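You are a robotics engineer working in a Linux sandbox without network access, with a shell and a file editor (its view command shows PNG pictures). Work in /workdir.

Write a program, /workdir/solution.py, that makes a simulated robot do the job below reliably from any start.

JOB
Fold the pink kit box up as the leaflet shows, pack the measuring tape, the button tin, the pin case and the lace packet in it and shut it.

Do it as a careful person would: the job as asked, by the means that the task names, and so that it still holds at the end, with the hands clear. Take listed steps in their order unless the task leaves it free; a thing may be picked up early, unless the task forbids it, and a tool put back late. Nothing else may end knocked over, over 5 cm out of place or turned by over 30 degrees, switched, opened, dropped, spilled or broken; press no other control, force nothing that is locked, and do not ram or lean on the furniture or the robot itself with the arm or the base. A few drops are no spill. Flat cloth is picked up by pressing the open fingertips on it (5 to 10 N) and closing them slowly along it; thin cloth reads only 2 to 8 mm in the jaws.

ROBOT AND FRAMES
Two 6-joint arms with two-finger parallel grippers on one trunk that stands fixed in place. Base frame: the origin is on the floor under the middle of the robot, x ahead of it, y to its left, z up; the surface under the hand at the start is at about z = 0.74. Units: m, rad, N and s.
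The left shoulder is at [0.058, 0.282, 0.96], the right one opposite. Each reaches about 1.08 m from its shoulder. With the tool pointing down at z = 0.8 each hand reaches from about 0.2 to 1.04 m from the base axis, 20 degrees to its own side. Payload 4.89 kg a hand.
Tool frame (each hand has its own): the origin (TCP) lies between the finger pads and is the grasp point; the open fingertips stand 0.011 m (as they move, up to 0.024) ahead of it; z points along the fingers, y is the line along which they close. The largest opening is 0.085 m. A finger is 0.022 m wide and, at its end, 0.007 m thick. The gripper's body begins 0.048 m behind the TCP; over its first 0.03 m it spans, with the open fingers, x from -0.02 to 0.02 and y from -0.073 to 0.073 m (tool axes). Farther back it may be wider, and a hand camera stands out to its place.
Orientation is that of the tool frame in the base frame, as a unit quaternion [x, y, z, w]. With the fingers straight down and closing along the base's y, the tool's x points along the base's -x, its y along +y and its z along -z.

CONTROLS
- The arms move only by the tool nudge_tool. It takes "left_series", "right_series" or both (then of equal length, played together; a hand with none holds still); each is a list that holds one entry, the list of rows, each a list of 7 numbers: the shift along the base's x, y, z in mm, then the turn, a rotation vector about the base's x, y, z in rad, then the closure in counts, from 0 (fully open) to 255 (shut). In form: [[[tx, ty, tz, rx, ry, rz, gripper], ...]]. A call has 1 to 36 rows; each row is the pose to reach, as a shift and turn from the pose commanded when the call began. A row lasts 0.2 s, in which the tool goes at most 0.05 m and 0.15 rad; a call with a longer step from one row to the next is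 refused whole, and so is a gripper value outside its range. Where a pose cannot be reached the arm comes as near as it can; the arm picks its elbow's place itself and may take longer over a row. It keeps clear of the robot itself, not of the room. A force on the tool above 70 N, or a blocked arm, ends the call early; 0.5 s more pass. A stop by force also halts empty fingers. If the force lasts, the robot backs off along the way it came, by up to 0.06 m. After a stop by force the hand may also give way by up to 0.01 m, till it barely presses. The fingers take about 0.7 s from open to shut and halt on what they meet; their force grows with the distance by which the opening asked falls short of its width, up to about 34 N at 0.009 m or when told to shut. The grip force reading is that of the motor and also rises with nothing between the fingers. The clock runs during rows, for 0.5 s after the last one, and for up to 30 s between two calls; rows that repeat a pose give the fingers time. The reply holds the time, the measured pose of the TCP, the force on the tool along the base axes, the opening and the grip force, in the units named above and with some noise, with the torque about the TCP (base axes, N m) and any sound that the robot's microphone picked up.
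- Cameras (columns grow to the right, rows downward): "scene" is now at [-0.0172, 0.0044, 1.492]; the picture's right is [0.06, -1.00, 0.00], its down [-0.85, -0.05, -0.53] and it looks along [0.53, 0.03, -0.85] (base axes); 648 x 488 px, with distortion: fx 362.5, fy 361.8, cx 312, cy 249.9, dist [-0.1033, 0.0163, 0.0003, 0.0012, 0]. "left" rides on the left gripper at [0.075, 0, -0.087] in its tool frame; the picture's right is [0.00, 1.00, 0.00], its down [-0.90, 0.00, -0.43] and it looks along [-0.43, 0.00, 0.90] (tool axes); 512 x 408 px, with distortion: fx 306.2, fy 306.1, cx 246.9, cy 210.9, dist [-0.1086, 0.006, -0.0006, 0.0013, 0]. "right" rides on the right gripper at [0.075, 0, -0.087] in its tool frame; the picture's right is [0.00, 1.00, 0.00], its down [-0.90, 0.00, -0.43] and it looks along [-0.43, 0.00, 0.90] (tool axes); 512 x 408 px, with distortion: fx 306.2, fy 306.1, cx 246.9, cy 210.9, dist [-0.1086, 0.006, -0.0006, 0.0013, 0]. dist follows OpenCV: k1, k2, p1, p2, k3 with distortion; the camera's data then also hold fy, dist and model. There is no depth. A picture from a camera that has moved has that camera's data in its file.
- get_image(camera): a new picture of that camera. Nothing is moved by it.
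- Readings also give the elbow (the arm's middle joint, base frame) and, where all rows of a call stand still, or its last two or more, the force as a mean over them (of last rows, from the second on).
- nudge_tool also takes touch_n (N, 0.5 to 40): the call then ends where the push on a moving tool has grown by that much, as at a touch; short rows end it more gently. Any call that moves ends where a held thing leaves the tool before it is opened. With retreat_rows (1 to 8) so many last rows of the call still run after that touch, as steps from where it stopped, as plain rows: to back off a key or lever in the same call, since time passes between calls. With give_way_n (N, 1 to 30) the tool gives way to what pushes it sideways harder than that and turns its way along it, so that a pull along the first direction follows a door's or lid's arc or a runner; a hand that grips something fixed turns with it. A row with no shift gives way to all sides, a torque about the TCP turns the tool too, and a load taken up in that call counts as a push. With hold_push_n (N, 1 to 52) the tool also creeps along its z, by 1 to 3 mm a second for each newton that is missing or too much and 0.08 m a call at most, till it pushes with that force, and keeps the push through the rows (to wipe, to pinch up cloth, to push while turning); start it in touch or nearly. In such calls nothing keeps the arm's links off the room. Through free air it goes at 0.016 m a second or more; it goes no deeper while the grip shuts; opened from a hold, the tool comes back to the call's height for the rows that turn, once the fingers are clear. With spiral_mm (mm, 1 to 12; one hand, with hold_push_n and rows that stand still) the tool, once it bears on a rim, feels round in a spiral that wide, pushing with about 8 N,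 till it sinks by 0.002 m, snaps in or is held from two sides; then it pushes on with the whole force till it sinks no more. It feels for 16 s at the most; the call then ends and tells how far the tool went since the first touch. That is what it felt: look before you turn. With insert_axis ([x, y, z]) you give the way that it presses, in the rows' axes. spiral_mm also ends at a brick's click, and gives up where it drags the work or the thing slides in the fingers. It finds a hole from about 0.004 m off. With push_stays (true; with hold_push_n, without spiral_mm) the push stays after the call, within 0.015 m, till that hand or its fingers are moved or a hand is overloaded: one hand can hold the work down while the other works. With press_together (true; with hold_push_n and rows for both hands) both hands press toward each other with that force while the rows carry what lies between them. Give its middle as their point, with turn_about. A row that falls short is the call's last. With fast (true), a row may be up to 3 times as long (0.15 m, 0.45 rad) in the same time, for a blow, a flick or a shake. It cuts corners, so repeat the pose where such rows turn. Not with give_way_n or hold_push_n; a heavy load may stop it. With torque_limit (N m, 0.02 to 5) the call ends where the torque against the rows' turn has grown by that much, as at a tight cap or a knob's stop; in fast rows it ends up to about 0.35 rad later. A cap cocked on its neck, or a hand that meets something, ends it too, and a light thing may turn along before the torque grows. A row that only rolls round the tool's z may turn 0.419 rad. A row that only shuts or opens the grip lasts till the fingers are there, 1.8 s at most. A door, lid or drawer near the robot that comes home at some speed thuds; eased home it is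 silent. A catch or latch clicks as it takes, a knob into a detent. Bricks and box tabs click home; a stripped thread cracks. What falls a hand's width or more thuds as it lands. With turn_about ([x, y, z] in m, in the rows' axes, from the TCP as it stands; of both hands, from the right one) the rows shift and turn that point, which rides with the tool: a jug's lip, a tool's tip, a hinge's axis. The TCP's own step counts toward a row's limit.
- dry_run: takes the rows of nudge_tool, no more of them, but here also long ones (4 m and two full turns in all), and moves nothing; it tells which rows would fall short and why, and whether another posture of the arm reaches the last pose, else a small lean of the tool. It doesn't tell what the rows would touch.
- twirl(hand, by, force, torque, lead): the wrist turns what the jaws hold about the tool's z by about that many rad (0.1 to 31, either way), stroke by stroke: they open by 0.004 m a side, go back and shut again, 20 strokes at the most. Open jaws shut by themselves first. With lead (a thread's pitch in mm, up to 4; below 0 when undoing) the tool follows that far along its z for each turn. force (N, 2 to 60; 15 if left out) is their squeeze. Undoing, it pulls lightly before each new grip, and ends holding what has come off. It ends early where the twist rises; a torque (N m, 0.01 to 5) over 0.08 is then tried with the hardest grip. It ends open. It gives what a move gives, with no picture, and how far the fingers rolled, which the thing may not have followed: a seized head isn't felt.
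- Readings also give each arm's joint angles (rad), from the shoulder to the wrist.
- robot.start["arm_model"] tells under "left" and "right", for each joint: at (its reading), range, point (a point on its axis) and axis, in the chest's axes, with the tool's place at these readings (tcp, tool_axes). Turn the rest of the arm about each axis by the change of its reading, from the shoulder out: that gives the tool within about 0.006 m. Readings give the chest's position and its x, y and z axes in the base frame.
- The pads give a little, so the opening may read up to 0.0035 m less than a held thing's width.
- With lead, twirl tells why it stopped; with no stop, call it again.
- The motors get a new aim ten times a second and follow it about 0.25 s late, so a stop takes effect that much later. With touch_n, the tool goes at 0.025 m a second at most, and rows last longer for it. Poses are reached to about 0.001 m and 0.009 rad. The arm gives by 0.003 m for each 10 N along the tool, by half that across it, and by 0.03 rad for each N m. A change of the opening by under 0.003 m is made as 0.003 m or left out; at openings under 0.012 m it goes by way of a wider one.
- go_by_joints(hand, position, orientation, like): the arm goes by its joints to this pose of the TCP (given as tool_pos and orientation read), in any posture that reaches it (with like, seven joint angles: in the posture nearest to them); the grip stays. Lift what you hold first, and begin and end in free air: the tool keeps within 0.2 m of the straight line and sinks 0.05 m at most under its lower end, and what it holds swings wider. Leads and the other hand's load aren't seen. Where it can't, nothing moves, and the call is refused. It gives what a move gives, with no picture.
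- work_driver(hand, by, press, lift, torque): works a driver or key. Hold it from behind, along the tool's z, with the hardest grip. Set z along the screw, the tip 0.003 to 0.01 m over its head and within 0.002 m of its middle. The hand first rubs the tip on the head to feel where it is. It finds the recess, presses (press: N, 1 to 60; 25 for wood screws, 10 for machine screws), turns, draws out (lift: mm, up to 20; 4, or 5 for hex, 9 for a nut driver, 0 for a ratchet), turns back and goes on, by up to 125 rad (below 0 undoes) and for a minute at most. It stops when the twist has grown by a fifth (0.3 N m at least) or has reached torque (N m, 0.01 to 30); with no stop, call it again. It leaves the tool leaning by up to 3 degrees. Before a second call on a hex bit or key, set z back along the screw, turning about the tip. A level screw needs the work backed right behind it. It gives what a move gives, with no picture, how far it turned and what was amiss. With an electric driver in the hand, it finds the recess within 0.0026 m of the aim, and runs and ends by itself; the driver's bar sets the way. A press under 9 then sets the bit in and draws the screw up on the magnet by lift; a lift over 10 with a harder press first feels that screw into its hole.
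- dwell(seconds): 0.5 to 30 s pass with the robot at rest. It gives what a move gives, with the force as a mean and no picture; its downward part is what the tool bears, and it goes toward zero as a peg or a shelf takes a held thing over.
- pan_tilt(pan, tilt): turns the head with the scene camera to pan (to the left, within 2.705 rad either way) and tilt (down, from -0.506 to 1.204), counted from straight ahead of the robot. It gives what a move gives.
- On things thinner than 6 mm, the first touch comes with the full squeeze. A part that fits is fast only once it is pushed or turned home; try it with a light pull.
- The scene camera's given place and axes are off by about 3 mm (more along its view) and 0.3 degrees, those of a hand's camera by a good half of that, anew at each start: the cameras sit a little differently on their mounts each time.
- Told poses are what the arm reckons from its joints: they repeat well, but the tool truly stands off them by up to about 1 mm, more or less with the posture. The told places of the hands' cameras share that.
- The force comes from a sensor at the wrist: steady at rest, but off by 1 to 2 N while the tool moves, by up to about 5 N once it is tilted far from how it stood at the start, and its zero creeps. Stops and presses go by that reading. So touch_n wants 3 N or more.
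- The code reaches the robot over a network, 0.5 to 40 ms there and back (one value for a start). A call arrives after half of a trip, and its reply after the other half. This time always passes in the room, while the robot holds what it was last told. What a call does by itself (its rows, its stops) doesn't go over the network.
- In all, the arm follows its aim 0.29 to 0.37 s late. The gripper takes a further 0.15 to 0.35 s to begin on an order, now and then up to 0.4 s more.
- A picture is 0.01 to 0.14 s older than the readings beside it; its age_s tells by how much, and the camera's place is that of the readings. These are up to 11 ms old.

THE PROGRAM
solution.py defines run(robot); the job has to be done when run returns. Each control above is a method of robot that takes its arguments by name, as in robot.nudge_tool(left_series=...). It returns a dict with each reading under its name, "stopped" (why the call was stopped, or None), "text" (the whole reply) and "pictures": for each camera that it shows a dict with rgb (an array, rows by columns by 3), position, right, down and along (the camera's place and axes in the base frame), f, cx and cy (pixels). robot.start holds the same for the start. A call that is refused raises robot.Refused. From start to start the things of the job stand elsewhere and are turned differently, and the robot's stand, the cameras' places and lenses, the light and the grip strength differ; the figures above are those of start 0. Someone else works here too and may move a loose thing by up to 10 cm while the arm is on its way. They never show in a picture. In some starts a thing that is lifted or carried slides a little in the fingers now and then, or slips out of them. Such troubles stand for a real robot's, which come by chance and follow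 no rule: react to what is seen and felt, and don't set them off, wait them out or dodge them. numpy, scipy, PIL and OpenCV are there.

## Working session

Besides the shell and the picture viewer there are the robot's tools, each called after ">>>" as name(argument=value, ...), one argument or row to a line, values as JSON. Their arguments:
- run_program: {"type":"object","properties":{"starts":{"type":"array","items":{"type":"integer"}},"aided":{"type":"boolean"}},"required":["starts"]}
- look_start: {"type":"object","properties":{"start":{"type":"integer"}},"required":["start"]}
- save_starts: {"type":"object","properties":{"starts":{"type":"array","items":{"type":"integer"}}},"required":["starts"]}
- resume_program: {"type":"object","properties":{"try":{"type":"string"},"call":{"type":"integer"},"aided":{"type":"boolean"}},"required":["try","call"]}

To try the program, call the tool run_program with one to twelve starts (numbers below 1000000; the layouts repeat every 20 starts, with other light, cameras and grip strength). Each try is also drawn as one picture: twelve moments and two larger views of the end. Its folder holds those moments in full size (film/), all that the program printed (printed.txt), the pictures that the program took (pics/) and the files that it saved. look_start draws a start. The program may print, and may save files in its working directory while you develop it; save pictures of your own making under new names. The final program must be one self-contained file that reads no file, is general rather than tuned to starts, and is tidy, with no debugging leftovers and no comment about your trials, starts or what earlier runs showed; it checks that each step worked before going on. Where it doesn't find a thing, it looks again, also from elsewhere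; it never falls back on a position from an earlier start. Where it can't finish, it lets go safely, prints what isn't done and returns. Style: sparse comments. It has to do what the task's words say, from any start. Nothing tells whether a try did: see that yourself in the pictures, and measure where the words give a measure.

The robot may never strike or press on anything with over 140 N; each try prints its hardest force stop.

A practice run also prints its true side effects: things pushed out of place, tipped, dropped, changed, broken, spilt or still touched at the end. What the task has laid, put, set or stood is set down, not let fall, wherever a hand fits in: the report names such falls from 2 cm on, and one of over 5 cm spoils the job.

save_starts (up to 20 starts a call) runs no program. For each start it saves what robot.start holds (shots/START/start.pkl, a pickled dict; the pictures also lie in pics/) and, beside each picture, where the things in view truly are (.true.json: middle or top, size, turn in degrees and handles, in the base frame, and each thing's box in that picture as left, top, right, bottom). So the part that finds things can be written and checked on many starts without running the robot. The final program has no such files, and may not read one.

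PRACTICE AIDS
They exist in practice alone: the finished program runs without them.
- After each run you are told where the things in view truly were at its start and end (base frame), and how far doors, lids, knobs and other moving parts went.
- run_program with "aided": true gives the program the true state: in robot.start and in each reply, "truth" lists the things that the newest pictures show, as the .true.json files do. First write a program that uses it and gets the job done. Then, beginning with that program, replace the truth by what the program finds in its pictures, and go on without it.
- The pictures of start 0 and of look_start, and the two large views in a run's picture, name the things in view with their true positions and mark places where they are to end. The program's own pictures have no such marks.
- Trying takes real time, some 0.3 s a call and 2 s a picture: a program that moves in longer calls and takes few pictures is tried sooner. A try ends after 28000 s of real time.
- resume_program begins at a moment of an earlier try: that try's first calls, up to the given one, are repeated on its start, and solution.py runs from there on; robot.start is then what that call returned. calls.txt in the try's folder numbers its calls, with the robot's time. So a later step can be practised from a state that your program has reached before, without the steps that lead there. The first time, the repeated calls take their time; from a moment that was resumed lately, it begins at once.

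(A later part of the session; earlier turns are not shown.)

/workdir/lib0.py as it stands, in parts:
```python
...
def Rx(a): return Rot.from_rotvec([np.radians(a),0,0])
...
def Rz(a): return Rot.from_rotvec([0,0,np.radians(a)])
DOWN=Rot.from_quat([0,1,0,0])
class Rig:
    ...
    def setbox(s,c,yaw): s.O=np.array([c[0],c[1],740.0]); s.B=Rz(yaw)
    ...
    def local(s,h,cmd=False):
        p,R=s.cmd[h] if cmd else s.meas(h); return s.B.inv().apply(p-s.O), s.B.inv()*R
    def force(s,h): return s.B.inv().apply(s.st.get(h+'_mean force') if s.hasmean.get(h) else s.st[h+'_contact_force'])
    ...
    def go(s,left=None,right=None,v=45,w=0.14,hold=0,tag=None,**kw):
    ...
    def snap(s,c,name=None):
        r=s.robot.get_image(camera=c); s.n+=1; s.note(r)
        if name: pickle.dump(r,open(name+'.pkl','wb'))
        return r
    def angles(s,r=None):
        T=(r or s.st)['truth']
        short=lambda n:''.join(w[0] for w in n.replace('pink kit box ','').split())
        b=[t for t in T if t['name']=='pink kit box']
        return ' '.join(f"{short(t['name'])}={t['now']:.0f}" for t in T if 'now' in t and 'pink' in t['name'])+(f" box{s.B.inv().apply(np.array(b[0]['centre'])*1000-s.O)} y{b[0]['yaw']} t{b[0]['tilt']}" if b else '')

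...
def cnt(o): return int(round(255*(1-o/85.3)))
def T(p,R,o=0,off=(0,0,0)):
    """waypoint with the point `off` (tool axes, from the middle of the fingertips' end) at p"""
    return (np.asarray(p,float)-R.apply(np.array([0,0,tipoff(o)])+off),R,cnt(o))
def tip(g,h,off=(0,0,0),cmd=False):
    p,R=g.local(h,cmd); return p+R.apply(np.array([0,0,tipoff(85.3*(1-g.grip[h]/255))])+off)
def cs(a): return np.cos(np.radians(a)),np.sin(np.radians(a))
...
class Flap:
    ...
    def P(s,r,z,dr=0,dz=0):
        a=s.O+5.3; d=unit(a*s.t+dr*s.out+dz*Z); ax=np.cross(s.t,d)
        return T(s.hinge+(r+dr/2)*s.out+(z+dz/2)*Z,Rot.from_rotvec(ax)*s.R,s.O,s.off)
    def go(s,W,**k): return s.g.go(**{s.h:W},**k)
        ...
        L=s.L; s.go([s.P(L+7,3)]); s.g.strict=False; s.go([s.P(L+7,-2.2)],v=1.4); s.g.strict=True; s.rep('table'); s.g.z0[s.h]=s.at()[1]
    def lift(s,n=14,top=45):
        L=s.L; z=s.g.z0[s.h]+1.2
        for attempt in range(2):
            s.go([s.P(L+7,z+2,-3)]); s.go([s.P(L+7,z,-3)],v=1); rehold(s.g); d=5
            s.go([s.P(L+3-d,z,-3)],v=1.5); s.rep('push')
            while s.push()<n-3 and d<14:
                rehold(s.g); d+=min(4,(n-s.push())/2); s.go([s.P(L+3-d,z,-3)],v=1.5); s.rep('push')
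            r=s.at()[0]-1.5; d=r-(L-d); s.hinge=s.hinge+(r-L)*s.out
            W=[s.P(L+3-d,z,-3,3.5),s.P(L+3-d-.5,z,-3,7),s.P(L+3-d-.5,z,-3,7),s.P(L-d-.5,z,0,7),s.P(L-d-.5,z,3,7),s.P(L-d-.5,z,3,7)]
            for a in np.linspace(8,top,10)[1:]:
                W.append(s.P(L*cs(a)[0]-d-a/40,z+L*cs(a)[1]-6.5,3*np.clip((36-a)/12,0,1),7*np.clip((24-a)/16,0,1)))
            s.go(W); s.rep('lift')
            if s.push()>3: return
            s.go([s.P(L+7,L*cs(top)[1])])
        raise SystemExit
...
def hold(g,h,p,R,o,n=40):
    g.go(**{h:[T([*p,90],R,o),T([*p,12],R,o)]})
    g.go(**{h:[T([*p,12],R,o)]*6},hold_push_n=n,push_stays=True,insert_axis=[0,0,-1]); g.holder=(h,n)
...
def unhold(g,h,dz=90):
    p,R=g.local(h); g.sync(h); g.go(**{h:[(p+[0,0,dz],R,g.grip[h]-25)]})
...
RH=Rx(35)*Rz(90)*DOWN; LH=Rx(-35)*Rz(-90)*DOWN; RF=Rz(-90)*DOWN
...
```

>>> resume_program(
  try="030_start0",
  call=57,
  aided=true,
)

```text
start 0: the program ran to its end; ended at 229 s after 45 calls; force stops 0; side effects: kit box lid is still touched; picture: runs/040_start0/film.png
truly, at the start (base frame, m): pink kit box middle [0.457, 0.212, 0.741], turned 5.0 degrees; measuring tape middle [0.346, -0.138, 0.752], turned -74.0 degrees; pink kit box inside top [0.456, 0.214, 0.743], turned 5.0 degrees; button tin middle [0.424, -0.147, 0.754], turned -102.0 degrees; pin case middle [0.498, -0.147, 0.753], turned -90.0 degrees; lace packet middle [0.572, -0.154, 0.752], turned -97.0 degrees; pink kit box right side middle [0.572, 0.222, 0.741], turned to 0.0 degrees (shut 90.0, open 0.0); pink kit box right back ear middle [0.562, 0.327, 0.741], turned to 0.0 degrees (shut 90.0, open 0.0); box leaflet middle [0.796, 0.115, 0.873], turned -98.0 degrees; pink kit box right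 front ear middle [0.581, 0.115, 0.741], turned to -0.0 degrees (shut 90.0, open 0.0); pink kit box right lid wing middle [0.543, 0.43, 0.741], turned to 0.0 degrees (shut 90.0, open 0.0); folded yellow t-shirt middle [0.612, -0.445, 0.771], turned -89.0 degrees; pink kit box back wall middle [0.447, 0.317, 0.741], turned to -0.0 degrees (shut 90.0, open 0.0); notions tray middle [0.46, -0.146, 0.745], turned -94.0 degrees; folded yellow t-shirt middle [0.622, -0.441, 0.75], turned -91.0 degrees; pink kit box front wall middle [0.466, 0.107, 0.741], turned to -0.0 degrees (shut 90.0, open 0.0)
truly, at the end (base frame, m): pink kit box middle [0.491, 0.109, 0.742], turned 0.0 degrees; measuring tape middle [0.346, -0.138, 0.752], turned -74.0 degrees; pink kit box inside top [0.491, 0.111, 0.743], turned 0.0 degrees; pink kit box lid middle [0.491, 0.316, 0.741], turned to 0.1 degrees (shut 90.0, open 0.0); pink kit box lid flap middle [0.491, 0.392, 0.761], turned to 90.3 degrees (shut 90.0, open 0.0); pink kit box right lid wing middle [0.575, 0.319, 0.76], turned to 99.5 degrees (shut 90.0, open 0.0); pink kit box left lid wing middle [0.405, 0.319, 0.76], turned to 93.7 degrees (shut 90.0, open 0.0); pink kit box back wall middle [0.491, 0.215, 0.741], turned to -0.1 degrees (shut 90.0, open 0.0); pink kit box right back ear middle [0.556, 0.19, 0.766], turned to 84.8 degrees (shut 90.0, open 0.0); pink kit box left back ear middle [0.426, 0.19, 0.765], turned to 84.7 degrees (shut 90.0, open 0.0); pink kit box right side middle [0.582, 0.109, 0.766], turned to 89.8 degrees (shut 90.0, open 0.0); pink kit box left side middle [0.399, 0.109, 0.766], turned to 89.9 degrees (shut 90.0, open 0.0); pink kit box inner wall middle [0.491, 0.035, 0.766], turned to 91.0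 degrees (shut 90.0, open 0.0); pink kit box wall top middle [0.491, 0.031, 0.79], turned to 88.2 degrees (shut 90.0, open 0.0); pink kit box front wall middle [0.491, 0.027, 0.766], turned to 89.4 degrees (shut 90.0, open 0.0); crank grip middle [0.648, 0.675, 0.762], turned -90.0 degrees
truly, parts that move: pink kit box right side turns from 90 (shut) to 0 (open) degrees: 0 at the start, 0 to 90.1 on the way, 89.8 at the end; pink kit box right back ear turns from 90 (shut) to 0 (open) degrees: 0 at the start, 0 to 85 on the way, 84.8 at the end; pink kit box right front ear turns from 90 (shut) to 0 (open) degrees: -0 at the start, -0 to -0 on the way, -0 at the end; pink kit box right lid wing turns from 90 (shut) to 0 (open) degrees: 0 at the start, 0 to 99.5 on the way, 99.5 at the end; pink kit box back wall turns from 90 (shut) to 0 (open) degrees: -0 at the start, -0.2 to 0.4 on the way, -0.1 at the end; pink kit box front wall turns from 90 (shut) to 0 (open) degrees: -0 at the start, -0 to 90.2 on the way, 89.4 at the end; pink kit box inner wall turns from 90 (shut) to 0 (open) degrees: 61.8 at the start, 61.8 to 104.5 on the way, 91 at the end; pink kit box wall top turns from 90 (shut) to 0 (open) degrees: 97 at the start, 75.8 to 97 on the way, 88.2 at the end
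  ! 3 ['heard: click, click']
wt=88 iw=91 fw=89 bw=0 rbe=85 lbe=85 rs=90 ls=90 l=-0 llw=0 box[ 1.2 -3.1  1. ] y5.0 t0
  SYNC 5 left 12.0 0.018
8 grip r p[  0.4 -77.5  41.6] F[-0.2 -0.1  0.7] o9.6
9 moved r p[  15.9 -179.7   41.7] F[ 0.3  0.6 -0.1] o9.6
wt=88 iw=91 fw=89 ls=90 rs=90 lf=0 l=-0 rbe=85 lbe=85 llw=0 box[0. 1. 1.] y0.0 t0
held 14
left lid wing table 164.3 [46.3 -0.2] [-0.8 -1.7  4.3] 0.4
left lid wing push 168.1 [40.6  1.2] [-14.4   1.    2.2] 0.3
left lid wing lift 171.8 [25.4 24.1] [-11.5   2.6   5. ] 48.9
left lid wing over 178.6 [-29.3  11.2] [-1.2  0.2  4. ] 162.4
left lid wing rest 181.1 [24.9 70.4] [-0.3 -0.3  0. ] 93.7
23 bw=-0 l=0 llw=94 rbe=85 lbe=85 lf=0 rs=90 ls=90 iw=91 wt=88 box[1. 0. 2.] y0.0 t0
right lid wing table 186.3 [47.1 -0.5] [-1.5 -0.3  2.7] None
right lid wing push 190.1 [41.9  3. ] [12.3  0.9 -0.3] None
right lid wing lift 193.8 [27.7 27.9] [14.1  0.3  7.2] None
right lid wing over 200.9 [-29.2   6. ] [-1.5  0.8  4.4] None
right lid wing rest 203.3 [24.4 71.1] [-0.6 -0.4 -0.4] None
32 bw=-0 l=0 rbe=85 lbe=85 llw=94 lf=0 rs=90 ls=90 iw=91 wt=88 box[1. 0. 2.] y0.0 t0
  SYNC 34 right 20.7 0.015
held 36
lid flap table 213.5 [47.1 -0.4] [-1.6 -0.6  3. ] 0.4
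lid flap push 217.3 [40.7  1.8] [-1.3 11.7  0.6] 0.3
lid flap push 218.3 [40.6  1.9] [-1.4 15.5  0.1] 0.4
lid flap lift 222.0 [26.4 27.8] [-0.8 14.3 10.1] 49.5
lid flap over 226.9 [-28.2  11.1] [-0.  -1.1  4.1] 162.5
lid flap rest 229.5 [24.7 70.4] [-0.4 -0.5 -0.6] 90.3
45 l=0 lf=90 llw=94 bw=-0 rbe=85 lbe=85 rs=90 ls=90 iw=91 box[ 0. -1.  2.] y0.0 t0
```

```bash
cd /workdir; cp e.py e_wings.py; cat > e.py <<'EOF'
def run(robot):
    g=Rig(robot); g.setbox([491,109],0); g.grip={'left':cnt(40),'right':cnt(60)}; g.holder=('right',40)
    def ang(t): print(t,g.n,[g.T[k]['now'] if k in g.T else None for k in ('back wall','lid','lid flap','left lid wing','right lid wing')],tip(g,'left',(-11,0,0)),g.force('left'),g.force('right'),g.angles()[-30:])
    unhold(g,'right')
    hold(g,'right',(0,-20),RH,60,30)
    f=Flap(g,'left','back wall',(0,284.5),(0,1),203,RF); L=203; z=1.2
    f.go([f.P(L+9,60),f.P(L+9,4,-3)]); f.go([f.P(L+9,z,-3)],v=1.5); d=3
    f.go([f.P(L+3-d,z,-3)],v=1.5); ang('push')
    f.go([f.P(L+3-d,z,-3,3.5),f.P(L+3-d,z,-3,7),f.P(L+3-d,z,-3,7),f.P(L-d,z,0,7),f.P(L-d,z,3,7),f.P(L-d,z,3,7)]); ang('relay')
    f.go([f.P(L*cs(a)[0]-d,z+L*cs(a)[1]-6.5-a/8,3*np.clip((20-a)/12,0,1),7*np.clip((14-a)/10,0,1)) for a in (3,5,7,10,13,16,20,25,30,35,40)]); ang('lift')
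    f.O=0
    f.go([f.P(L*cs(a)[0]+1.5,L*cs(a)[1]-18) for a in (50,60,70,80,90)],v=20,hold=5); ang('up')
    f.go([f.P(L*cs(a)[0]+1.5,L*cs(a)[1]-18) for a in (75,60,45,35)],v=30); ang('rest')
    unhold(g,'right'); print('calls',g.n)
    R=Rx(25)*Rz(90)*DOWN
    g.go(right=[T([0,-72.5,80],R,60,(-11,0,0)),T([0,-72.5,60],R,60,(-11,0,0))])
    g.go(right=[g.local('right',True)]*5,hold_push_n=25,push_stays=True,insert_axis=[0,0,-1]); print(tip(g,'right',(-11,0,0)))
    f.go([f.P(L*cs(a)[0]+1.5,L*cs(a)[1]-18) for a in (45,60,70,80,90)],v=30); ang('up')
    def lid(t,s): c,n=cs(t); return f.P(-s*n+1.5*c,49.5+s*c+1.5*n)
    for t,s in ((15,132),(30,128),(42,124),(52,120),(62,118),(72,116),(78,116),(84,116),(90,116),(92,116),(94,116)):
        f.go([lid(t,s)],v=10); ang('shut %d'%t)
        if t==78: g.snap('left','a')
    unhold(g,'right',60); ang('unheld')
    f.go([f.P(-116,60)],v=3); ang('off'); f.go([f.P(-116,150)],hold=10); ang('off')
    g.snap('left','b')
EOF
cat lib0.py e.py > solution.py
```

```text
(no output)
```

>>> resume_program(
  try="040_start0",
  call=102,
  aided=true,
)

```text
start 0: the program ran to its end; ended at 277 s after 30 calls; force stops 0; side effects: none; picture: runs/041_start0/film.png
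truly, at the start (base frame, m): pink kit box middle [0.457, 0.212, 0.741], turned 5.0 degrees; measuring tape middle [0.346, -0.138, 0.752], turned -74.0 degrees; pink kit box inside top [0.456, 0.214, 0.743], turned 5.0 degrees; button tin middle [0.424, -0.147, 0.754], turned -102.0 degrees; pin case middle [0.498, -0.147, 0.753], turned -90.0 degrees; lace packet middle [0.572, -0.154, 0.752], turned -97.0 degrees; pink kit box right side middle [0.572, 0.222, 0.741], turned to 0.0 degrees (shut 90.0, open 0.0); pink kit box right back ear middle [0.562, 0.327, 0.741], turned to 0.0 degrees (shut 90.0, open 0.0); box leaflet middle [0.796, 0.115, 0.873], turned -98.0 degrees; pink kit box right front ear middle [0.581, 0.115, 0.741], turned to -0.0 degrees (shut 90.0, open 0.0); pink kit box right lid wing middle [0.543, 0.43, 0.741], turned to 0.0 degrees (shut 90.0, open 0.0); folded yellow t-shirt middle [0.612, -0.445, 0.771], turned -89.0 degrees; pink kit box back wall middle [0.447, 0.317, 0.741], turned to -0.0 degrees (shut 90.0, open 0.0); notions tray middle [0.46, -0.146, 0.745], turned -94.0 degrees; folded yellow t-shirt middle [0.622, -0.441, 0.75], turned -91.0 degrees; pink kit box front wall middle [0.466, 0.107, 0.741], turned to -0.0 degrees (shut 90.0, open 0.0)
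truly, at the end (base frame, m): pink kit box middle [0.491, 0.109, 0.741], turned 0.0 degrees; measuring tape middle [0.346, -0.138, 0.752], turned -74.0 degrees; pink kit box inside top [0.491, 0.111, 0.743], turned 0.0 degrees; button tin middle [0.424, -0.147, 0.754], turned -102.0 degrees; pin case middle [0.498, -0.147, 0.753], turned -90.0 degrees; lace packet middle [0.572, -0.154, 0.752], turned -97.0 degrees; pink kit box wall top middle [0.491, 0.031, 0.79], turned to 88.2 degrees (shut 90.0, open 0.0); pink kit box front wall middle [0.491, 0.027, 0.766], turned to 89.4 degrees (shut 90.0, open 0.0); pink kit box inner wall middle [0.491, 0.034, 0.766], turned to 90.9 degrees (shut 90.0, open 0.0); pink kit box left side middle [0.4, 0.109, 0.766], turned to 89.9 degrees (shut 90.0, open 0.0); pink kit box right side middle [0.583, 0.109, 0.766], turned to 89.8 degrees (shut 90.0, open 0.0); pink kit box right back ear middle [0.556, 0.19, 0.766], turned to 84.8 degrees (shut 90.0, open 0.0); pink kit box left back ear middle [0.427, 0.19, 0.765], turned to 84.6 degrees (shut 90.0, open 0.0); notions tray middle [0.46, -0.146, 0.745], turned -94.0 degrees; pink kit box back wall middle [0.491, 0.215, 0.742], turned to 2.1 degrees (shut 90.0, open 0.0); pink kit box lid middle [0.492, 0.312, 0.764], turned to 13.6 degrees (shut 90.0, open 0.0)
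truly, parts that move: pink kit box right side turns from 90 (shut) to 0 (open) degrees: 0 at the start, 0 to 90.1 on the way, 89.8 at the end; pink kit box right back ear turns from 90 (shut) to 0 (open) degrees: 0 at the start, 0 to 85 on the way, 84.8 at the end; pink kit box right front ear turns from 90 (shut) to 0 (open) degrees: -0 at the start, -0 to -0 on the way, -0 at the end; pink kit box right lid wing turns from 90 (shut) to 0 (open) degrees: 0 at the start, 0 to 0 on the way, 0 at the end; pink kit box back wall turns from 90 (shut) to 0 (open) degrees: -0 at the start, -0.2 to 2.1 on the way, 2.1 at the end; pink kit box front wall turns from 90 (shut) to 0 (open) degrees: -0 at the start, -0 to 90.2 on the way, 89.4 at the end; pink kit box inner wall turns from 90 (shut) to 0 (open) degrees: 61.8 at the start, 61.8 to 104.5 on the way, 90.9 at the end; pink kit box wall top turns from 90 (shut) to 0 (open) degrees: 97 at the start, 75.8 to 97 on the way, 88.2 at the end
-0.2] [-3.2 -0.3 30.7] 5 lbe=85 box[0. 0. 1.] y0.0 t0
relay 7 [0.0, 1.4, 95.1, 93.6, None] [  0.3 285.3   4.2] [-1.7  4.5  0.5] [-3.4 -0.5 31.3] 5 lbe=85 box[0. 0. 1.] y0.0 t0
lift 8 [0.0, 25.0, 90.8, 93.6, None] [ -0.5 234.8 120.4] [ 0.2  1.3 -0.3] [-2.8 -0.3 30.6] 5 lbe=85 box[0. 0. 1.] y0.0 t0
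up 9 [2.0, 13.2, 90.8, 93.6, None] [ -0.4  83.7 185.1] [-0.4 -0.3  0.1] [-2.9 -0.4 30.7] 3 llw=94 box[0. 0. 1.] y0.0 t0
rest 10 [2.0, 13.2, 90.5, 93.6, None] [ -0.1 249.5  98.2] [-0.4 -0.5  0.4] [-2.8 -0.2 30.5] 5 llw=94 box[0. 0. 1.] y0.0 t0
  SYNC 11 right 12.8 0.014
calls 11
[  0.8 -72.1  54.4]
up 14 [2.0, 13.3, 90.5, 93.6, None] [ -0.   82.2 184.4] [-0.6  0.1  0. ] [-1.1  1.3 23.3] w=2 l=13 box[0. 0. 2.] y0.0 t0
shut 15 15 [2.0, 13.3, 90.5, 93.6, None] [  0.6  48.5 177. ] [-0.5 -0.2  0.1] [-0.8  0.9 23.4] w=2 l=13 box[0. 0. 2.] y0.0 t0
shut 30 16 [2.0, 13.3, 90.5, 93.6, None] [  0.3  18.5 160.7] [-0.3 -0.1  0.2] [-1.2  1.1 23.7] w=2 l=13 box[0. 0. 2.] y0.0 t0
shut 42 17 [2.0, 13.3, 90.5, 93.6, None] [  0.5  -0.9 142.9] [-0.6 -0.1  0.1] [-0.7  0.9 23.3] w=2 l=13 box[0. 0. 2.] y0.0 t0
shut 52 18 [2.0, 13.3, 90.5, 93.6, None] [  0.1 -12.8 124.3] [-0.5 -0.5  0.6] [-1.   1.1 23.4] w=2 l=13 box[0. 0. 2.] y0.0 t0
shut 62 19 [2.0, 13.3, 90.5, 93.6, None] [  0.2 -22.8 106.1] [-0.2 -0.3  0.6] [-0.7  1.2 23.4] w=2 l=13 box[0. 0. 2.] y0.0 t0
shut 72 20 [2.0, 13.3, 90.5, 93.6, None] [  0.2 -28.4  87.4] [-0.3 -0.2  0.5] [-1.2  1.2 23.9] w=2 l=13 box[0. 0. 2.] y0.0 t0
shut 78 21 [2.0, 13.3, 90.5, 93.6, None] [  0.2 -32.3  75.1] [-0.6 -0.5  0.4] [-1.2  0.5 23.6] w=2 l=13 box[0. 0. 2.] y0.0 t0
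shut 84 23 [2.0, 13.3, 90.5, 93.6, None] [  0.5 -34.5  63.1] [-0.7  0.   0.3] [-1.   1.  23.9] w=2 l=13 box[0. 0. 2.] y0.0 t0
shut 90 24 [2.0, 13.3, 90.5, 93.6, None] [  0.8 -35.2  50.6] [-0.5 -0.8  0.4] [-1.   0.8 23.6] w=2 l=13 box[0. 0. 2.] y0.0 t0
shut 92 25 [2.0, 13.3, 90.5, 93.6, None] [  0.1 -35.4  47.1] [-0.2 -0.5  0.3] [-0.9  0.9 23.3] w=2 l=13 box[0. 0. 2.] y0.0 t0
shut 94 26 [2.0, 13.3, 90.5, 93.6, None] [  0.9 -34.3  43.3] [-0.1 -0.4  0.3] [-1.   1.1 23.7] w=2 l=13 box[0. 0. 2.] y0.0 t0
  SYNC 27 right 11.0 0.009
unheld 27 [2.1, 13.6, 90.5, 93.6, None] [  1.1 -34.3  42.9] [-0.3 -0.4  0.3] [ 0.   1.5 -0.2] w=2 l=14 box[0. 0. 1.] y0.0 t0
off 28 [2.1, 13.6, 90.5, 93.6, None] [  0.7 -34.9  59.7] [-0.4 -0.5 -0.2] [-0.3  1.4 -0.1] w=2 l=14 box[0. 0. 1.] y0.0 t0
off 29 [2.1, 13.6, 90.5, 93.6, None] [  0.9 -35.  149.8] [-0.5 -0.4  0. ] [ 0.4  1.  -0.3] w=2 l=14 box[0. 0. 1.] y0.0 t0
```

```bash
cd /workdir; sed -i 's/def lift(s,n=14,top=45):/def lift(s,n=14,top=45,need=3):/; s/if s.push()>3: return/if s.push()>need: return/' lib0.py; cat > e.py <<'EOF'
def run(robot):
    g=Rig(robot); g.setbox([491,109],0); g.grip={'left':cnt(40),'right':cnt(60)}; g.holder=('right',40)
    def ang(t):
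        print(t,g.n,[g.T[k]['now'] if k in g.T else None for k in ('back wall','lid','lid flap','left lid wing','right lid wing')],tip(g,'left',(-11,0,0)),g.force('left'),g.force('right'),g.angles()[-26:])
    unhold(g,'right')
    hold(g,'right',(0,-20),RH,60,30)
    f=Flap(g,'left','lid',(0,284.5),(0,1),154.5,RF)
    f.go([f.P(163,60)]); f.lift(n=5,top=35,need=0.5); ang('lift')
    def P(r,z,lean): return T([0,81.5+r,z],Rx(-lean)*RF,0,(-11,0,0))
    for W in ([(150,106,0),(120,125,5)],[(90,135,15),(60,135,25)],[(35,120,30),(18,90,30)],[(6,60,30),(-1,42,30)]):
        f.go([P(*w) for w in W],v=20); ang('up')
    if g.T['back wall']['now']<80: return
    f.go([P(-1,42,30)],hold=10)
    f.go([P(*w) for w in [(60,50,35),(130,70,35),(170,90,35)]],v=30); ang('rest')
    unhold(g,'right'); print('calls',g.n)
    R=Rx(25)*Rz(90)*DOWN
    g.go(right=[T([0,-72.5,80],R,60,(-11,0,0)),T([0,-72.5,60],R,60,(-11,0,0))])
    g.go(right=[g.local('right',True)]*5,hold_push_n=25,push_stays=True,insert_axis=[0,0,-1])
    f.go([P(*w) for w in [(90,110,30),(50,110,30),(18,85,30),(2,70,30)]],v=25); ang('up')
    def lid(t,s): c,n=cs(t); return P(-s*n+1.5*c,49.5+s*c+1.5*n,30*max(0,1-t/60))
    for t,s in ((15,45),(30,60),(42,70),(52,75),(62,80),(72,85),(78,90),(84,95),(90,100),(92,102),(94,104)):
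        f.go([lid(t,s)],v=10); ang('shut %d'%t)
    unhold(g,'right',60); ang('unheld')
    f.go([P(-104,60,0)],v=3); ang('off'); f.go([P(-104,150,0)],hold=10); ang('off')
    g.snap('left','b')
EOF
cat lib0.py e.py > solution.py
```

```text
(no output)
```

>>> resume_program(
  try="040_start0",
  call=102,
  aided=true,
)

```text
start 0: the program ran to its end; ended at 251 s after 12 calls; force stops 0; side effects: kit box is still touched; kit box lid is still touched; picture: runs/042_start0/film.png
truly, at the start (base frame, m): pink kit box middle [0.457, 0.212, 0.741], turned 5.0 degrees; measuring tape middle [0.346, -0.138, 0.752], turned -74.0 degrees; pink kit box inside top [0.456, 0.214, 0.743], turned 5.0 degrees; button tin middle [0.424, -0.147, 0.754], turned -102.0 degrees; pin case middle [0.498, -0.147, 0.753], turned -90.0 degrees; lace packet middle [0.572, -0.154, 0.752], turned -97.0 degrees; pink kit box right side middle [0.572, 0.222, 0.741], turned to 0.0 degrees (shut 90.0, open 0.0); pink kit box right back ear middle [0.562, 0.327, 0.741], turned to 0.0 degrees (shut 90.0, open 0.0); box leaflet middle [0.796, 0.115, 0.873], turned -98.0 degrees; pink kit box right front ear middle [0.581, 0.115, 0.741], turned to -0.0 degrees (shut 90.0, open 0.0); pink kit box right lid wing middle [0.543, 0.43, 0.741], turned to 0.0 degrees (shut 90.0, open 0.0); folded yellow t-shirt middle [0.612, -0.445, 0.771], turned -89.0 degrees; pink kit box back wall middle [0.447, 0.317, 0.741], turned to -0.0 degrees (shut 90.0, open 0.0); notions tray middle [0.46, -0.146, 0.745], turned -94.0 degrees; folded yellow t-shirt middle [0.622, -0.441, 0.75], turned -91.0 degrees; pink kit box front wall middle [0.466, 0.107, 0.741], turned to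 -0.0 degrees (shut 90.0, open 0.0)
truly, at the end (base frame, m): pink kit box middle [0.491, 0.109, 0.741], turned 0.0 degrees; measuring tape middle [0.346, -0.138, 0.752], turned -74.0 degrees; button tin middle [0.424, -0.147, 0.754], turned -102.0 degrees; pink kit box lid middle [0.491, 0.177, 0.8], turned to 127.8 degrees (shut 90.0, open 0.0); pink kit box front wall middle [0.491, 0.027, 0.766], turned to 89.4 degrees (shut 90.0, open 0.0); pink kit box wall top middle [0.491, 0.03, 0.79], turned to 88.2 degrees (shut 90.0, open 0.0); pink kit box back wall middle [0.491, 0.214, 0.747], turned to 13.9 degrees (shut 90.0, open 0.0); pink kit box lid flap middle [0.491, 0.105, 0.832], turned to 90.4 degrees (shut 90.0, open 0.0); pink kit box right lid wing middle [0.571, 0.164, 0.789], turned to 111.5 degrees (shut 90.0, open 0.0); pink kit box right side middle [0.583, 0.109, 0.766], turned to 89.8 degrees (shut 90.0, open 0.0); pink kit box left lid wing middle [0.41, 0.164, 0.789], turned to 108.4 degrees (shut 90.0, open 0.0); pink kit box left side middle [0.399, 0.109, 0.766], turned to 89.9 degrees (shut 90.0, open 0.0); pink kit box left back ear middle [0.407, 0.161, 0.765], turned to 163.9 degrees (shut 90.0, open 0.0); notions tray middle [0.46, -0.146, 0.745], turned -94.0 degrees; box leaflet middle [0.796, 0.115, 0.873], turned -98.0 degrees
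truly, parts that move: pink kit box right side turns from 90 (shut) to 0 (open) degrees: 0 at the start, 0 to 89.8 on the way, 89.8 at the end; pink kit box right back ear turns from 90 (shut) to 0 (open) degrees: 0 at the start, 0 to 0 on the way, 0 at the end; pink kit box right front ear turns from 90 (shut) to 0 (open) degrees: -0 at the start, -0 to -0 on the way, -0 at the end; pink kit box right lid wing turns from 90 (shut) to 0 (open) degrees: 0 at the start, 0 to 111.5 on the way, 111.5 at the end; pink kit box back wall turns from 90 (shut) to 0 (open) degrees: -0 at the start, -0.1 to 13.9 on the way, 13.9 at the end; pink kit box front wall turns from 90 (shut) to 0 (open) degrees: -0 at the start, -0 to 89.4 on the way, 89.4 at the end; pink kit box lid turns from 90 (shut) to 0 (open) degrees: 0.1 at the start, -0.1 to 127.8 on the way, 127.8 at the end; pink kit box lid flap turns from 90 (shut) to 0 (open) degrees: 90.3 at the start, 90.3 to 94.5 on the way, 90.4 at the end
  SYNC 1 right 21.2 0.018
lid push 240.2 [155.4   0.9] [-1.1 11.4  1.8] -0.1
lid lift 243.8 [123.7  83.9] [0.7 7.6 3.9] 36.0
lift 8 [0.1, 36.0, 92.4, 93.6, 99.5] [  0.9 253.2  83.9] [0.7 7.6 3.9] [-1.9 -1.5 30.3] bw=0 box[0. 0. 1.] y0.0 t0
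up 9 [11.1, 50.1, 90.5, 93.6, 99.5] [  0.2 201.7 124.5] [-0.6  0.9  0.2] [-2.  -0.8 30.3] w=11 box[0. 0. 1.] y0.0 t0
up 10 [11.2, 73.5, 90.5, 93.6, 99.5] [  0.2 141.3 135.2] [-1.2  0.4  0.9] [-1.9 -1.1 30.1] w=11 box[0. 0. 1.] y0.0 t0
up 11 [9.9, 100.0, 90.5, 99.6, 102.0] [  1.2 100.6  90.5] [0.7 2.4 3.6] [-1.6 -1.2 29.9] =125 box[0. 0. 1.] y0.0 t0
up 12 [13.9, 127.8, 90.4, 108.4, 111.5] [ 1.6 81.  50.3] [-1.2  3.9 25.3] [-1.2 -0.2 29.1] =164 box[0. 0. 1.] y0.0 t0
```

```bash
cd /workdir; cat > e.py <<'EOF'
def run(robot):
    g=Rig(robot); g.setbox([491,109],0); g.grip={'left':cnt(40),'right':cnt(60)}; g.holder=('right',40)
    def ang(t):
        print(t,g.n,[g.T[k]['now'] if k in g.T else None for k in ('back wall','lid','lid flap','left lid wing','right lid wing')],tip(g,'left',(-11,0,0)),g.force('left'),g.force('right'),g.angles()[-26:])
    unhold(g,'right')
    hold(g,'right',(0,-20),RH,60,30)
    g.go(left=[T([0,283,80],DOWN,36),T([0,283,18],DOWN,36)])
    def G(a,o=0):
        R=Rx(min(a*0.8,a*0.45+15)); c,n=cs(a); L=201.5+min(2,a/2)
        return (np.array([0,81.5+L*c,1.5+L*n])+R.apply([0,0,40]),R*DOWN,cnt(o))
    g.go(left=[G(0)]); ang('grip')
    for A in ((2,5,10,15),(20,25,30,35,40),(50,60,70),(78,86)):
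        g.go(left=[G(a) for a in A],v=20); ang('up')
    g.go(left=[G(a) for a in (75,65,55,45)],v=35); ang('down')
    g.go(left=[G(45,36)]); p,R,_=G(45); g.go(left=[(p+R.apply([0,0,-50]),R,cnt(36))]); ang('free')
    if g.T['back wall']['now']<25: return
    unhold(g,'right'); print('calls',g.n)
    def P(r,z,lean=0): return T([0,81.5+r,z],Rx(-lean)*RF,0,(-11,0,0))
    g.go(left=[P(190,220),P(190,100)])
    R=Rx(25)*Rz(90)*DOWN
    g.go(right=[T([0,-72.5,80],R,60,(-11,0,0)),T([0,-72.5,60],R,60,(-11,0,0))])
    g.go(right=[g.local('right',True)]*5,hold_push_n=25,push_stays=True,insert_axis=[0,0,-1])
    g.go(left=[P(203*cs(a)[0]+1.5,203*cs(a)[1]-22) for a in (40,50,60,70,80,90)],v=25); ang('up')
    def lid(t,s): c,n=cs(t); return P(-s*n+1.5*c,49.5+s*c+1.5*n)
    for t,s in ((15,128),(30,122),(42,118),(52,114),(62,110),(72,108),(78,108),(84,108),(90,108),(92,108),(94,108)):
        g.go(left=[lid(t,s)],v=10); ang('shut %d'%t)
    unhold(g,'right',60); ang('unheld')
    g.go(left=[P(-108,60,0)],v=3); ang('off'); g.go(left=[P(-108,150,0)],hold=10); ang('off')
    g.snap('left','b')
EOF
cat lib0.py e.py > solution.py
```

```text
(no output)
```

>>> resume_program(
  try="040_start0",
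  call=102,
  aided=true,
)

```text
start 0: the program ran to its end; ended at 284 s after 32 calls; force stops 0; side effects: none; picture: runs/043_start0/film.png
truly, at the start (base frame, m): pink kit box middle [0.457, 0.212, 0.741], turned 5.0 degrees; measuring tape middle [0.346, -0.138, 0.752], turned -74.0 degrees; pink kit box inside top [0.456, 0.214, 0.743], turned 5.0 degrees; button tin middle [0.424, -0.147, 0.754], turned -102.0 degrees; pin case middle [0.498, -0.147, 0.753], turned -90.0 degrees; lace packet middle [0.572, -0.154, 0.752], turned -97.0 degrees; pink kit box right side middle [0.572, 0.222, 0.741], turned to 0.0 degrees (shut 90.0, open 0.0); pink kit box right back ear middle [0.562, 0.327, 0.741], turned to 0.0 degrees (shut 90.0, open 0.0); box leaflet middle [0.796, 0.115, 0.873], turned -98.0 degrees; pink kit box right front ear middle [0.581, 0.115, 0.741], turned to -0.0 degrees (shut 90.0, open 0.0); pink kit box right lid wing middle [0.543, 0.43, 0.741], turned to 0.0 degrees (shut 90.0, open 0.0); folded yellow t-shirt middle [0.612, -0.445, 0.771], turned -89.0 degrees; pink kit box back wall middle [0.447, 0.317, 0.741], turned to -0.0 degrees (shut 90.0, open 0.0); notions tray middle [0.46, -0.146, 0.745], turned -94.0 degrees; folded yellow t-shirt middle [0.622, -0.441, 0.75], turned -91.0 degrees; pink kit box front wall middle [0.466, 0.107, 0.741], turned to -0.0 degrees (shut 90.0, open 0.0)
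truly, at the end (base frame, m): pink kit box middle [0.491, 0.11, 0.741], turned 0.0 degrees; measuring tape middle [0.346, -0.138, 0.752], turned -74.0 degrees; pink kit box inside top [0.491, 0.112, 0.743], turned 0.0 degrees; button tin middle [0.424, -0.147, 0.754], turned -102.0 degrees; pin case middle [0.498, -0.147, 0.753], turned -90.0 degrees; lace packet middle [0.572, -0.154, 0.752], turned -97.0 degrees; pink kit box wall top middle [0.491, 0.032, 0.79], turned to 88.2 degrees (shut 90.0, open 0.0); pink kit box front wall middle [0.491, 0.028, 0.766], turned to 89.4 degrees (shut 90.0, open 0.0); pink kit box inner wall middle [0.491, 0.035, 0.766], turned to 90.9 degrees (shut 90.0, open 0.0); pink kit box left side middle [0.4, 0.11, 0.766], turned to 89.9 degrees (shut 90.0, open 0.0); pink kit box right side middle [0.583, 0.11, 0.766], turned to 89.8 degrees (shut 90.0, open 0.0); pink kit box left back ear middle [0.427, 0.191, 0.766], turned to 84.9 degrees (shut 90.0, open 0.0); pink kit box right back ear middle [0.556, 0.19, 0.766], turned to 85.0 degrees (shut 90.0, open 0.0); pink kit box back wall middle [0.492, 0.213, 0.753], turned to 27.9 degrees (shut 90.0, open 0.0); notions tray middle [0.46, -0.146, 0.745], turned -94.0 degrees; pink kit box lid middle [0.492, 0.302, 0.799], turned to -0.3 degrees (shut 90.0, open 0.0)
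truly, parts that move: pink kit box right side turns from 90 (shut) to 0 (open) degrees: 0 at the start, 0 to 89.8 on the way, 89.8 at the end; pink kit box right back ear turns from 90 (shut) to 0 (open) degrees: 0 at the start, 0 to 85 on the way, 85 at the end; pink kit box right front ear turns from 90 (shut) to 0 (open) degrees: -0 at the start, -0 to -0 on the way, -0 at the end; pink kit box right lid wing turns from 90 (shut) to 0 (open) degrees: 0 at the start, 0 to 99.5 on the way, 99.5 at the end; pink kit box back wall turns from 90 (shut) to 0 (open) degrees: -0 at the start, -0.1 to 80.5 on the way, 27.9 at the end; pink kit box front wall turns from 90 (shut) to 0 (open) degrees: -0 at the start, -0 to 89.7 on the way, 89.4 at the end; pink kit box lid turns from 90 (shut) to 0 (open) degrees: 0.1 at the start, -0.4 to 9 on the way, -0.3 at the end; pink kit box lid flap turns from 90 (shut) to 0 (open) degrees: 90.3 at the start, 54.6 to 90.6 on the way, 90.6 at the end
x[0. 0. 1.] y0.0 t0
up 7 [33.2, 9.0, 78.4, 93.6, 99.5] [ 10.9 228.5 143.8] [-2.3 -3.1 -5.6] [-2.6  2.8 30.7] w=33 box[0. 1. 1.] y0.0 t0
up 8 [64.0, 7.7, 63.4, 93.6, 99.5] [ 10.3 139.9 201.9] [ -1.1  -1.  -10.2] [-3.1  3.  31.2] e=88 box[0. 1. 2.] y0.0 t0
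up 9 [80.5, 7.0, 54.6, 93.6, 99.5] [ 10.9  83.8 212.4] [ 0.2  1.8 -9.8] [-2.6  3.  30.3] w=94 box[0. 1. 2.] y0.0 t0
down 10 [44.3, 1.7, 77.9, 93.6, 99.5] [ 11.3 214.9 158.2] [-1.5 -6.6 -8.5] [-1.9  3.  30.1] w=44 box[0. 1. 1.] y0.0 t0
free 12 [27.4, -0.4, 77.4, 93.6, 99.5] [ 11.4 186.6 199.6] [-0.3  0.6 -0.8] [-2.2  3.  30.1] w=94 box[0. 1. 1.] y0.0 t0
  SYNC 13 right 13.4 0.018
calls 13
up 17 [29.2, 0.0, 90.6, 93.6, 99.5] [  0.6  82.7 180.4] [-0.2 -0.3  0.2] [-1.6 -0.2 25.4] w=29 box[0. 1. 1.] y0.0 t0
shut 15 18 [29.2, 0.0, 90.6, 93.6, 99.5] [  0.5  49.4 173.1] [-0.3 -0.3  0.3] [-1.5 -0.3 25.6] f=91 box[0. 1. 1.] y0.0 t0
shut 30 19 [29.2, 0.0, 90.6, 93.6, 99.5] [  1.1  21.6 155.7] [-0.1  0.   0.6] [-1.6 -0.4 25.6] f=91 box[0. 1. 1.] y0.0 t0
shut 42 20 [29.2, 0.0, 90.6, 93.6, 99.5] [  0.9   3.4 138. ] [-0.1 -0.4  0.4] [-1.5 -0.5 25.5] f=91 box[0. 1. 1.] y0.0 t0
shut 52 21 [29.2, -0.0, 90.6, 93.6, 99.5] [  0.3  -7.8 120.4] [-0.6 -0.2  0.2] [-1.6 -0.1 25.7] f=91 box[0. 1. 1.] y0.0 t0
shut 62 22 [29.2, -0.0, 90.6, 93.6, 99.5] [  1.  -15.1 102.1] [ 0.  -0.2  0.4] [-1.7 -0.5 25.6] f=91 box[0. 1. 1.] y0.0 t0
shut 72 23 [29.2, -0.0, 90.6, 93.6, 99.5] [  0.5 -20.9  84.2] [-0.7 -0.3  0.5] [-1.4 -0.5 25.8] f=91 box[0. 1. 1.] y0.0 t0
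shut 78 24 [29.2, -0.0, 90.6, 93.6, 99.5] [  0.5 -24.4  72.7] [-0.4 -0.4  0.4] [-1.7 -0.3 25.6] f=91 box[0. 1. 1.] y0.0 t0
shut 84 25 [29.2, -0.0, 90.6, 93.6, 99.5] [  0.6 -26.1  61.7] [-0.3 -0.3  0.4] [-1.4 -0.5 25.8] f=91 box[0. 1. 1.] y0.0 t0
shut 90 26 [29.2, -0.0, 90.6, 93.6, 99.5] [  0.4 -27.2  50.6] [-0.2 -0.8  0.5] [-1.7 -0.1 25.5] f=91 box[0. 1. 1.] y0.0 t0
shut 92 27 [29.2, -0.0, 90.6, 93.6, 99.5] [  1.1 -26.2  46.7] [-0.4 -0.3  0.5] [-1.6 -0.6 25.3] f=91 box[0. 1. 1.] y0.0 t0
shut 94 28 [29.2, -0.0, 90.6, 93.6, 99.5] [  0.8 -26.5  42.7] [-0.3 -0.6  0.4] [-1.4 -0.4 25.5] f=91 box[0. 1. 1.] y0.0 t0
  SYNC 29 right 11.1 0.009
unheld 29 [27.9, -0.3, 90.6, 93.6, 99.5] [  1.  -26.4  42.5] [-0.3 -0.6  0.3] [ 0.3  1.1 -0.2] f=91 box[0. 1. 1.] y0.0 t0
off 30 [27.9, -0.3, 90.6, 93.6, 99.5] [  0.1 -26.5  60.1] [-0.8 -0.3  0. ] [ 0.2  1.2 -0.1] f=91 box[0. 1. 1.] y0.0 t0
off 31 [27.9, -0.3, 90.6, 93.6, 99.5] [ -0.3 -26.6 150. ] [-0.6 -0.2  0.2] [ 0.5  1.4 -0.3] f=91 box[0. 1. 1.] y0.0 t0
```

```bash
cd /workdir; python3 - <<'EOF'
s=open('e.py').read()
s=s.replace("g.go(left=[P(190,220),P(190,100)])","g.go(left=[P(215,220),P(215,45)])")
s=s.replace("203*cs(a)[1]-22) for a in (40,50,60,70,80,90)],v=25); ang('up')","203*cs(a)[1]-25) for a in (20,30,40,50,60,70,80,90)],v=25); ang('up')\n    if g.T['back wall']['now']<60: return")
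open('e.py','w').write(s)
EOF
cat lib0.py e.py > solution.py
```

```text
(no output)
```

>>> resume_program(
  try="040_start0",
  call=102,
  aided=true,
)

```text
start 0: the program ran to its end; ended at 284 s after 32 calls; force stops 0; side effects: kit box flap is still touched; picture: runs/044_start0/film.png
truly, at the start (base frame, m): pink kit box middle [0.457, 0.212, 0.741], turned 5.0 degrees; measuring tape middle [0.346, -0.138, 0.752], turned -74.0 degrees; pink kit box inside top [0.456, 0.214, 0.743], turned 5.0 degrees; button tin middle [0.424, -0.147, 0.754], turned -102.0 degrees; pin case middle [0.498, -0.147, 0.753], turned -90.0 degrees; lace packet middle [0.572, -0.154, 0.752], turned -97.0 degrees; pink kit box right side middle [0.572, 0.222, 0.741], turned to 0.0 degrees (shut 90.0, open 0.0); pink kit box right back ear middle [0.562, 0.327, 0.741], turned to 0.0 degrees (shut 90.0, open 0.0); box leaflet middle [0.796, 0.115, 0.873], turned -98.0 degrees; pink kit box right front ear middle [0.581, 0.115, 0.741], turned to -0.0 degrees (shut 90.0, open 0.0); pink kit box right lid wing middle [0.543, 0.43, 0.741], turned to 0.0 degrees (shut 90.0, open 0.0); folded yellow t-shirt middle [0.612, -0.445, 0.771], turned -89.0 degrees; pink kit box back wall middle [0.447, 0.317, 0.741], turned to -0.0 degrees (shut 90.0, open 0.0); notions tray middle [0.46, -0.146, 0.745], turned -94.0 degrees; folded yellow t-shirt middle [0.622, -0.441, 0.75], turned -91.0 degrees; pink kit box front wall middle [0.466, 0.107, 0.741], turned to -0.0 degrees (shut 90.0, open 0.0)
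truly, at the end (base frame, m): pink kit box middle [0.492, 0.131, 0.741], turned -1.0 degrees; measuring tape middle [0.346, -0.138, 0.752], turned -74.0 degrees; pink kit box inside top [0.492, 0.132, 0.743], turned -1.0 degrees; button tin middle [0.424, -0.147, 0.754], turned -102.0 degrees; pin case middle [0.498, -0.147, 0.753], turned -90.0 degrees; lace packet middle [0.572, -0.154, 0.752], turned -97.0 degrees; pink kit box lid flap middle [0.491, 0.046, 0.821], turned to 2.4 degrees (shut 90.0, open 0.0); pink kit box wall top middle [0.491, 0.052, 0.789], turned to 93.6 degrees (shut 90.0, open 0.0); pink kit box front wall middle [0.491, 0.049, 0.766], turned to 89.4 degrees (shut 90.0, open 0.0); pink kit box inner wall middle [0.491, 0.056, 0.765], turned to 85.6 degrees (shut 90.0, open 0.0); pink kit box lid middle [0.493, 0.14, 0.804], turned to 82.8 degrees (shut 90.0, open 0.0); pink kit box right lid wing middle [0.577, 0.132, 0.786], turned to 98.8 degrees (shut 90.0, open 0.0); pink kit box left lid wing middle [0.406, 0.135, 0.786], turned to 93.1 degrees (shut 90.0, open 0.0); pink kit box left side middle [0.401, 0.132, 0.766], turned to 89.9 degrees (shut 90.0, open 0.0); pink kit box right side middle [0.584, 0.129, 0.766], turned to 89.8 degrees (shut 90.0, open 0.0); pink kit box back wall middle [0.494, 0.214, 0.766], turned to 86.4 degrees (shut 90.0, open 0.0)
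truly, parts that move: pink kit box right side turns from 90 (shut) to 0 (open) degrees: 0 at the start, 0 to 89.8 on the way, 89.8 at the end; pink kit box right back ear turns from 90 (shut) to 0 (open) degrees: 0 at the start, 0 to 0 on the way, 0 at the end; pink kit box right front ear turns from 90 (shut) to 0 (open) degrees: -0 at the start, -0 to -0 on the way, -0 at the end; pink kit box right lid wing turns from 90 (shut) to 0 (open) degrees: 0 at the start, 0 to 99.5 on the way, 98.8 at the end; pink kit box back wall turns from 90 (shut) to 0 (open) degrees: -0 at the start, -0.1 to 90.5 on the way, 86.4 at the end; pink kit box front wall turns from 90 (shut) to 0 (open) degrees: -0 at the start, -0 to 90.5 on the way, 89.4 at the end; pink kit box lid turns from 90 (shut) to 0 (open) degrees: 0.1 at the start, -0.4 to 92.4 on the way, 82.8 at the end; pink kit box lid flap turns from 90 (shut) to 0 (open) degrees: 90.3 at the start, -56.9 to 90.3 on the way, 2.4 at the end
p 7 [33.2, 9.0, 78.4, 93.6, 99.5] [ 10.9 228.5 143.8] [-2.3 -3.1 -5.6] [-2.6  2.8 30.7] w=33 box[0. 1. 1.] y0.0 t0
up 8 [64.0, 7.7, 63.4, 93.6, 99.5] [ 10.3 139.9 201.9] [ -1.1  -1.  -10.2] [-3.1  3.  31.2] e=88 box[0. 1. 2.] y0.0 t0
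up 9 [80.5, 7.0, 54.6, 93.6, 99.5] [ 10.9  83.8 212.4] [ 0.2  1.8 -9.8] [-2.6  3.  30.3] w=94 box[0. 1. 2.] y0.0 t0
down 10 [44.3, 1.7, 77.9, 93.6, 99.5] [ 11.3 214.9 158.2] [-1.5 -6.6 -8.5] [-1.9  3.  30.1] w=44 box[0. 1. 1.] y0.0 t0
free 12 [27.4, -0.4, 77.4, 93.6, 99.5] [ 11.4 186.6 199.6] [-0.3  0.6 -0.8] [-2.2  3.  30.1] w=94 box[0. 1. 1.] y0.0 t0
  SYNC 13 right 13.4 0.018
calls 13
up 17 [83.7, 8.4, 77.4, 93.6, 99.5] [  0.6  82.4 177.7] [-0.1  0.7  0.5] [-1.5 -0.7 25. ] e=89 box[0. 1. 2.] y0.0 t1
shut 15 18 [90.5, 13.9, 77.4, 93.6, 99.5] [  0.4  49.6 173.6] [-0.4  0.7  1.1] [-1.5 -0.6 24.6] e=90 box[0. 1. 3.] y0.0 t1
shut 30 19 [90.5, 29.6, 77.4, 93.6, 99.5] [  1.   21.5 155.7] [-0.2  0.9  1.4] [-1.3 -0.2 25.1] e=90 box[0. 1. 2.] y0.0 t0
shut 42 20 [90.5, 41.5, 77.4, 93.6, 99.4] [  1.    3.5 138.2] [ 0.  -0.1  1.6] [-1.5  0.  25.5] e=90 box[0. 1. 1.] y0.0 t0
shut 52 21 [90.5, 51.4, 77.4, 93.6, 99.4] [  0.7  -7.5 120.9] [-0.2  0.7  1.8] [-1.7  0.1 25.4] e=90 box[0. 1. 1.] y0.0 t0
shut 62 22 [90.5, 61.4, 77.4, 93.6, 99.4] [  0.4 -15.3 102.4] [0.1 0.1 1.4] [-1.5 -0.2 25.5] e=90 box[0. 1. 2.] y0.0 t0
shut 72 23 [90.5, 67.4, 75.6, 93.6, 99.4] [  0.4 -19.5  91. ] [-3.4  8.9 19.2] [-0.9 -2.6 24.1] e=90 box[0. 1. 1.] y0.0 t0
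shut 78 24 [87.9, 72.6, 64.4, 93.6, 99.4] [  0.5 -18.9  86.2] [-7.9 22.  35.8] [ -2.  -17.9  23.5] e=89 box[0. 1. 1.] y0.0 t0
shut 84 25 [90.5, 78.7, 65.5, 93.2, 99.0] [  2.  -22.7  70.3] [-3.9 14.7 22.1] [  4.4 -17.8  -4. ] =90 box[2. 4. 1.] y-1.0 t0
shut 90 26 [90.4, 81.4, 63.6, 93.2, 99.0] [  1.9 -23.3  65.3] [-8.5 17.1 38.8] [  6.9 -18.1 -17.6] =90 box[2. 4. 1.] y-1.0 t0
shut 92 27 [89.3, 83.4, 58.7, 93.2, 99.0] [  2.  -22.3  63.5] [-10.   21.9  44.8] [  7.5 -23.6 -19.3] =90 box[2. 4. 1.] y-1.0 t0
shut 94 28 [86.9, 87.2, 48.5, 93.2, 98.9] [  2.  -20.6  60.4] [-11.   27.4  48.8] [  5.7 -32.1 -18.3] =89 box[2. 5. 1.] y-1.0 t0
  SYNC 29 right 14.2 0.023
unheld 29 [88.9, 92.4, -56.9, 93.1, 98.8] [  2.2 -25.7  47. ] [-0.8  4.2 12.8] [ 0.9  0.8 -0.5]  box[ 2. 23.  1.] y-1.0 t0
off 30 [87.4, 88.5, -8.9, 93.1, 98.8] [  0.9 -26.8  59.6] [-0.9 -0.1  0.1] [ 0.5  0.8 -0.3]  box[ 1. 21.  1.] y-1.0 t0
off 31 [86.4, 82.8, 2.4, 93.1, 98.8] [  1.1 -26.9 149.3] [-0.7 -0.3  0.2] [ 0.5  0.8 -0.2]  box[ 1. 22.  1.] y-1.0 t0
```

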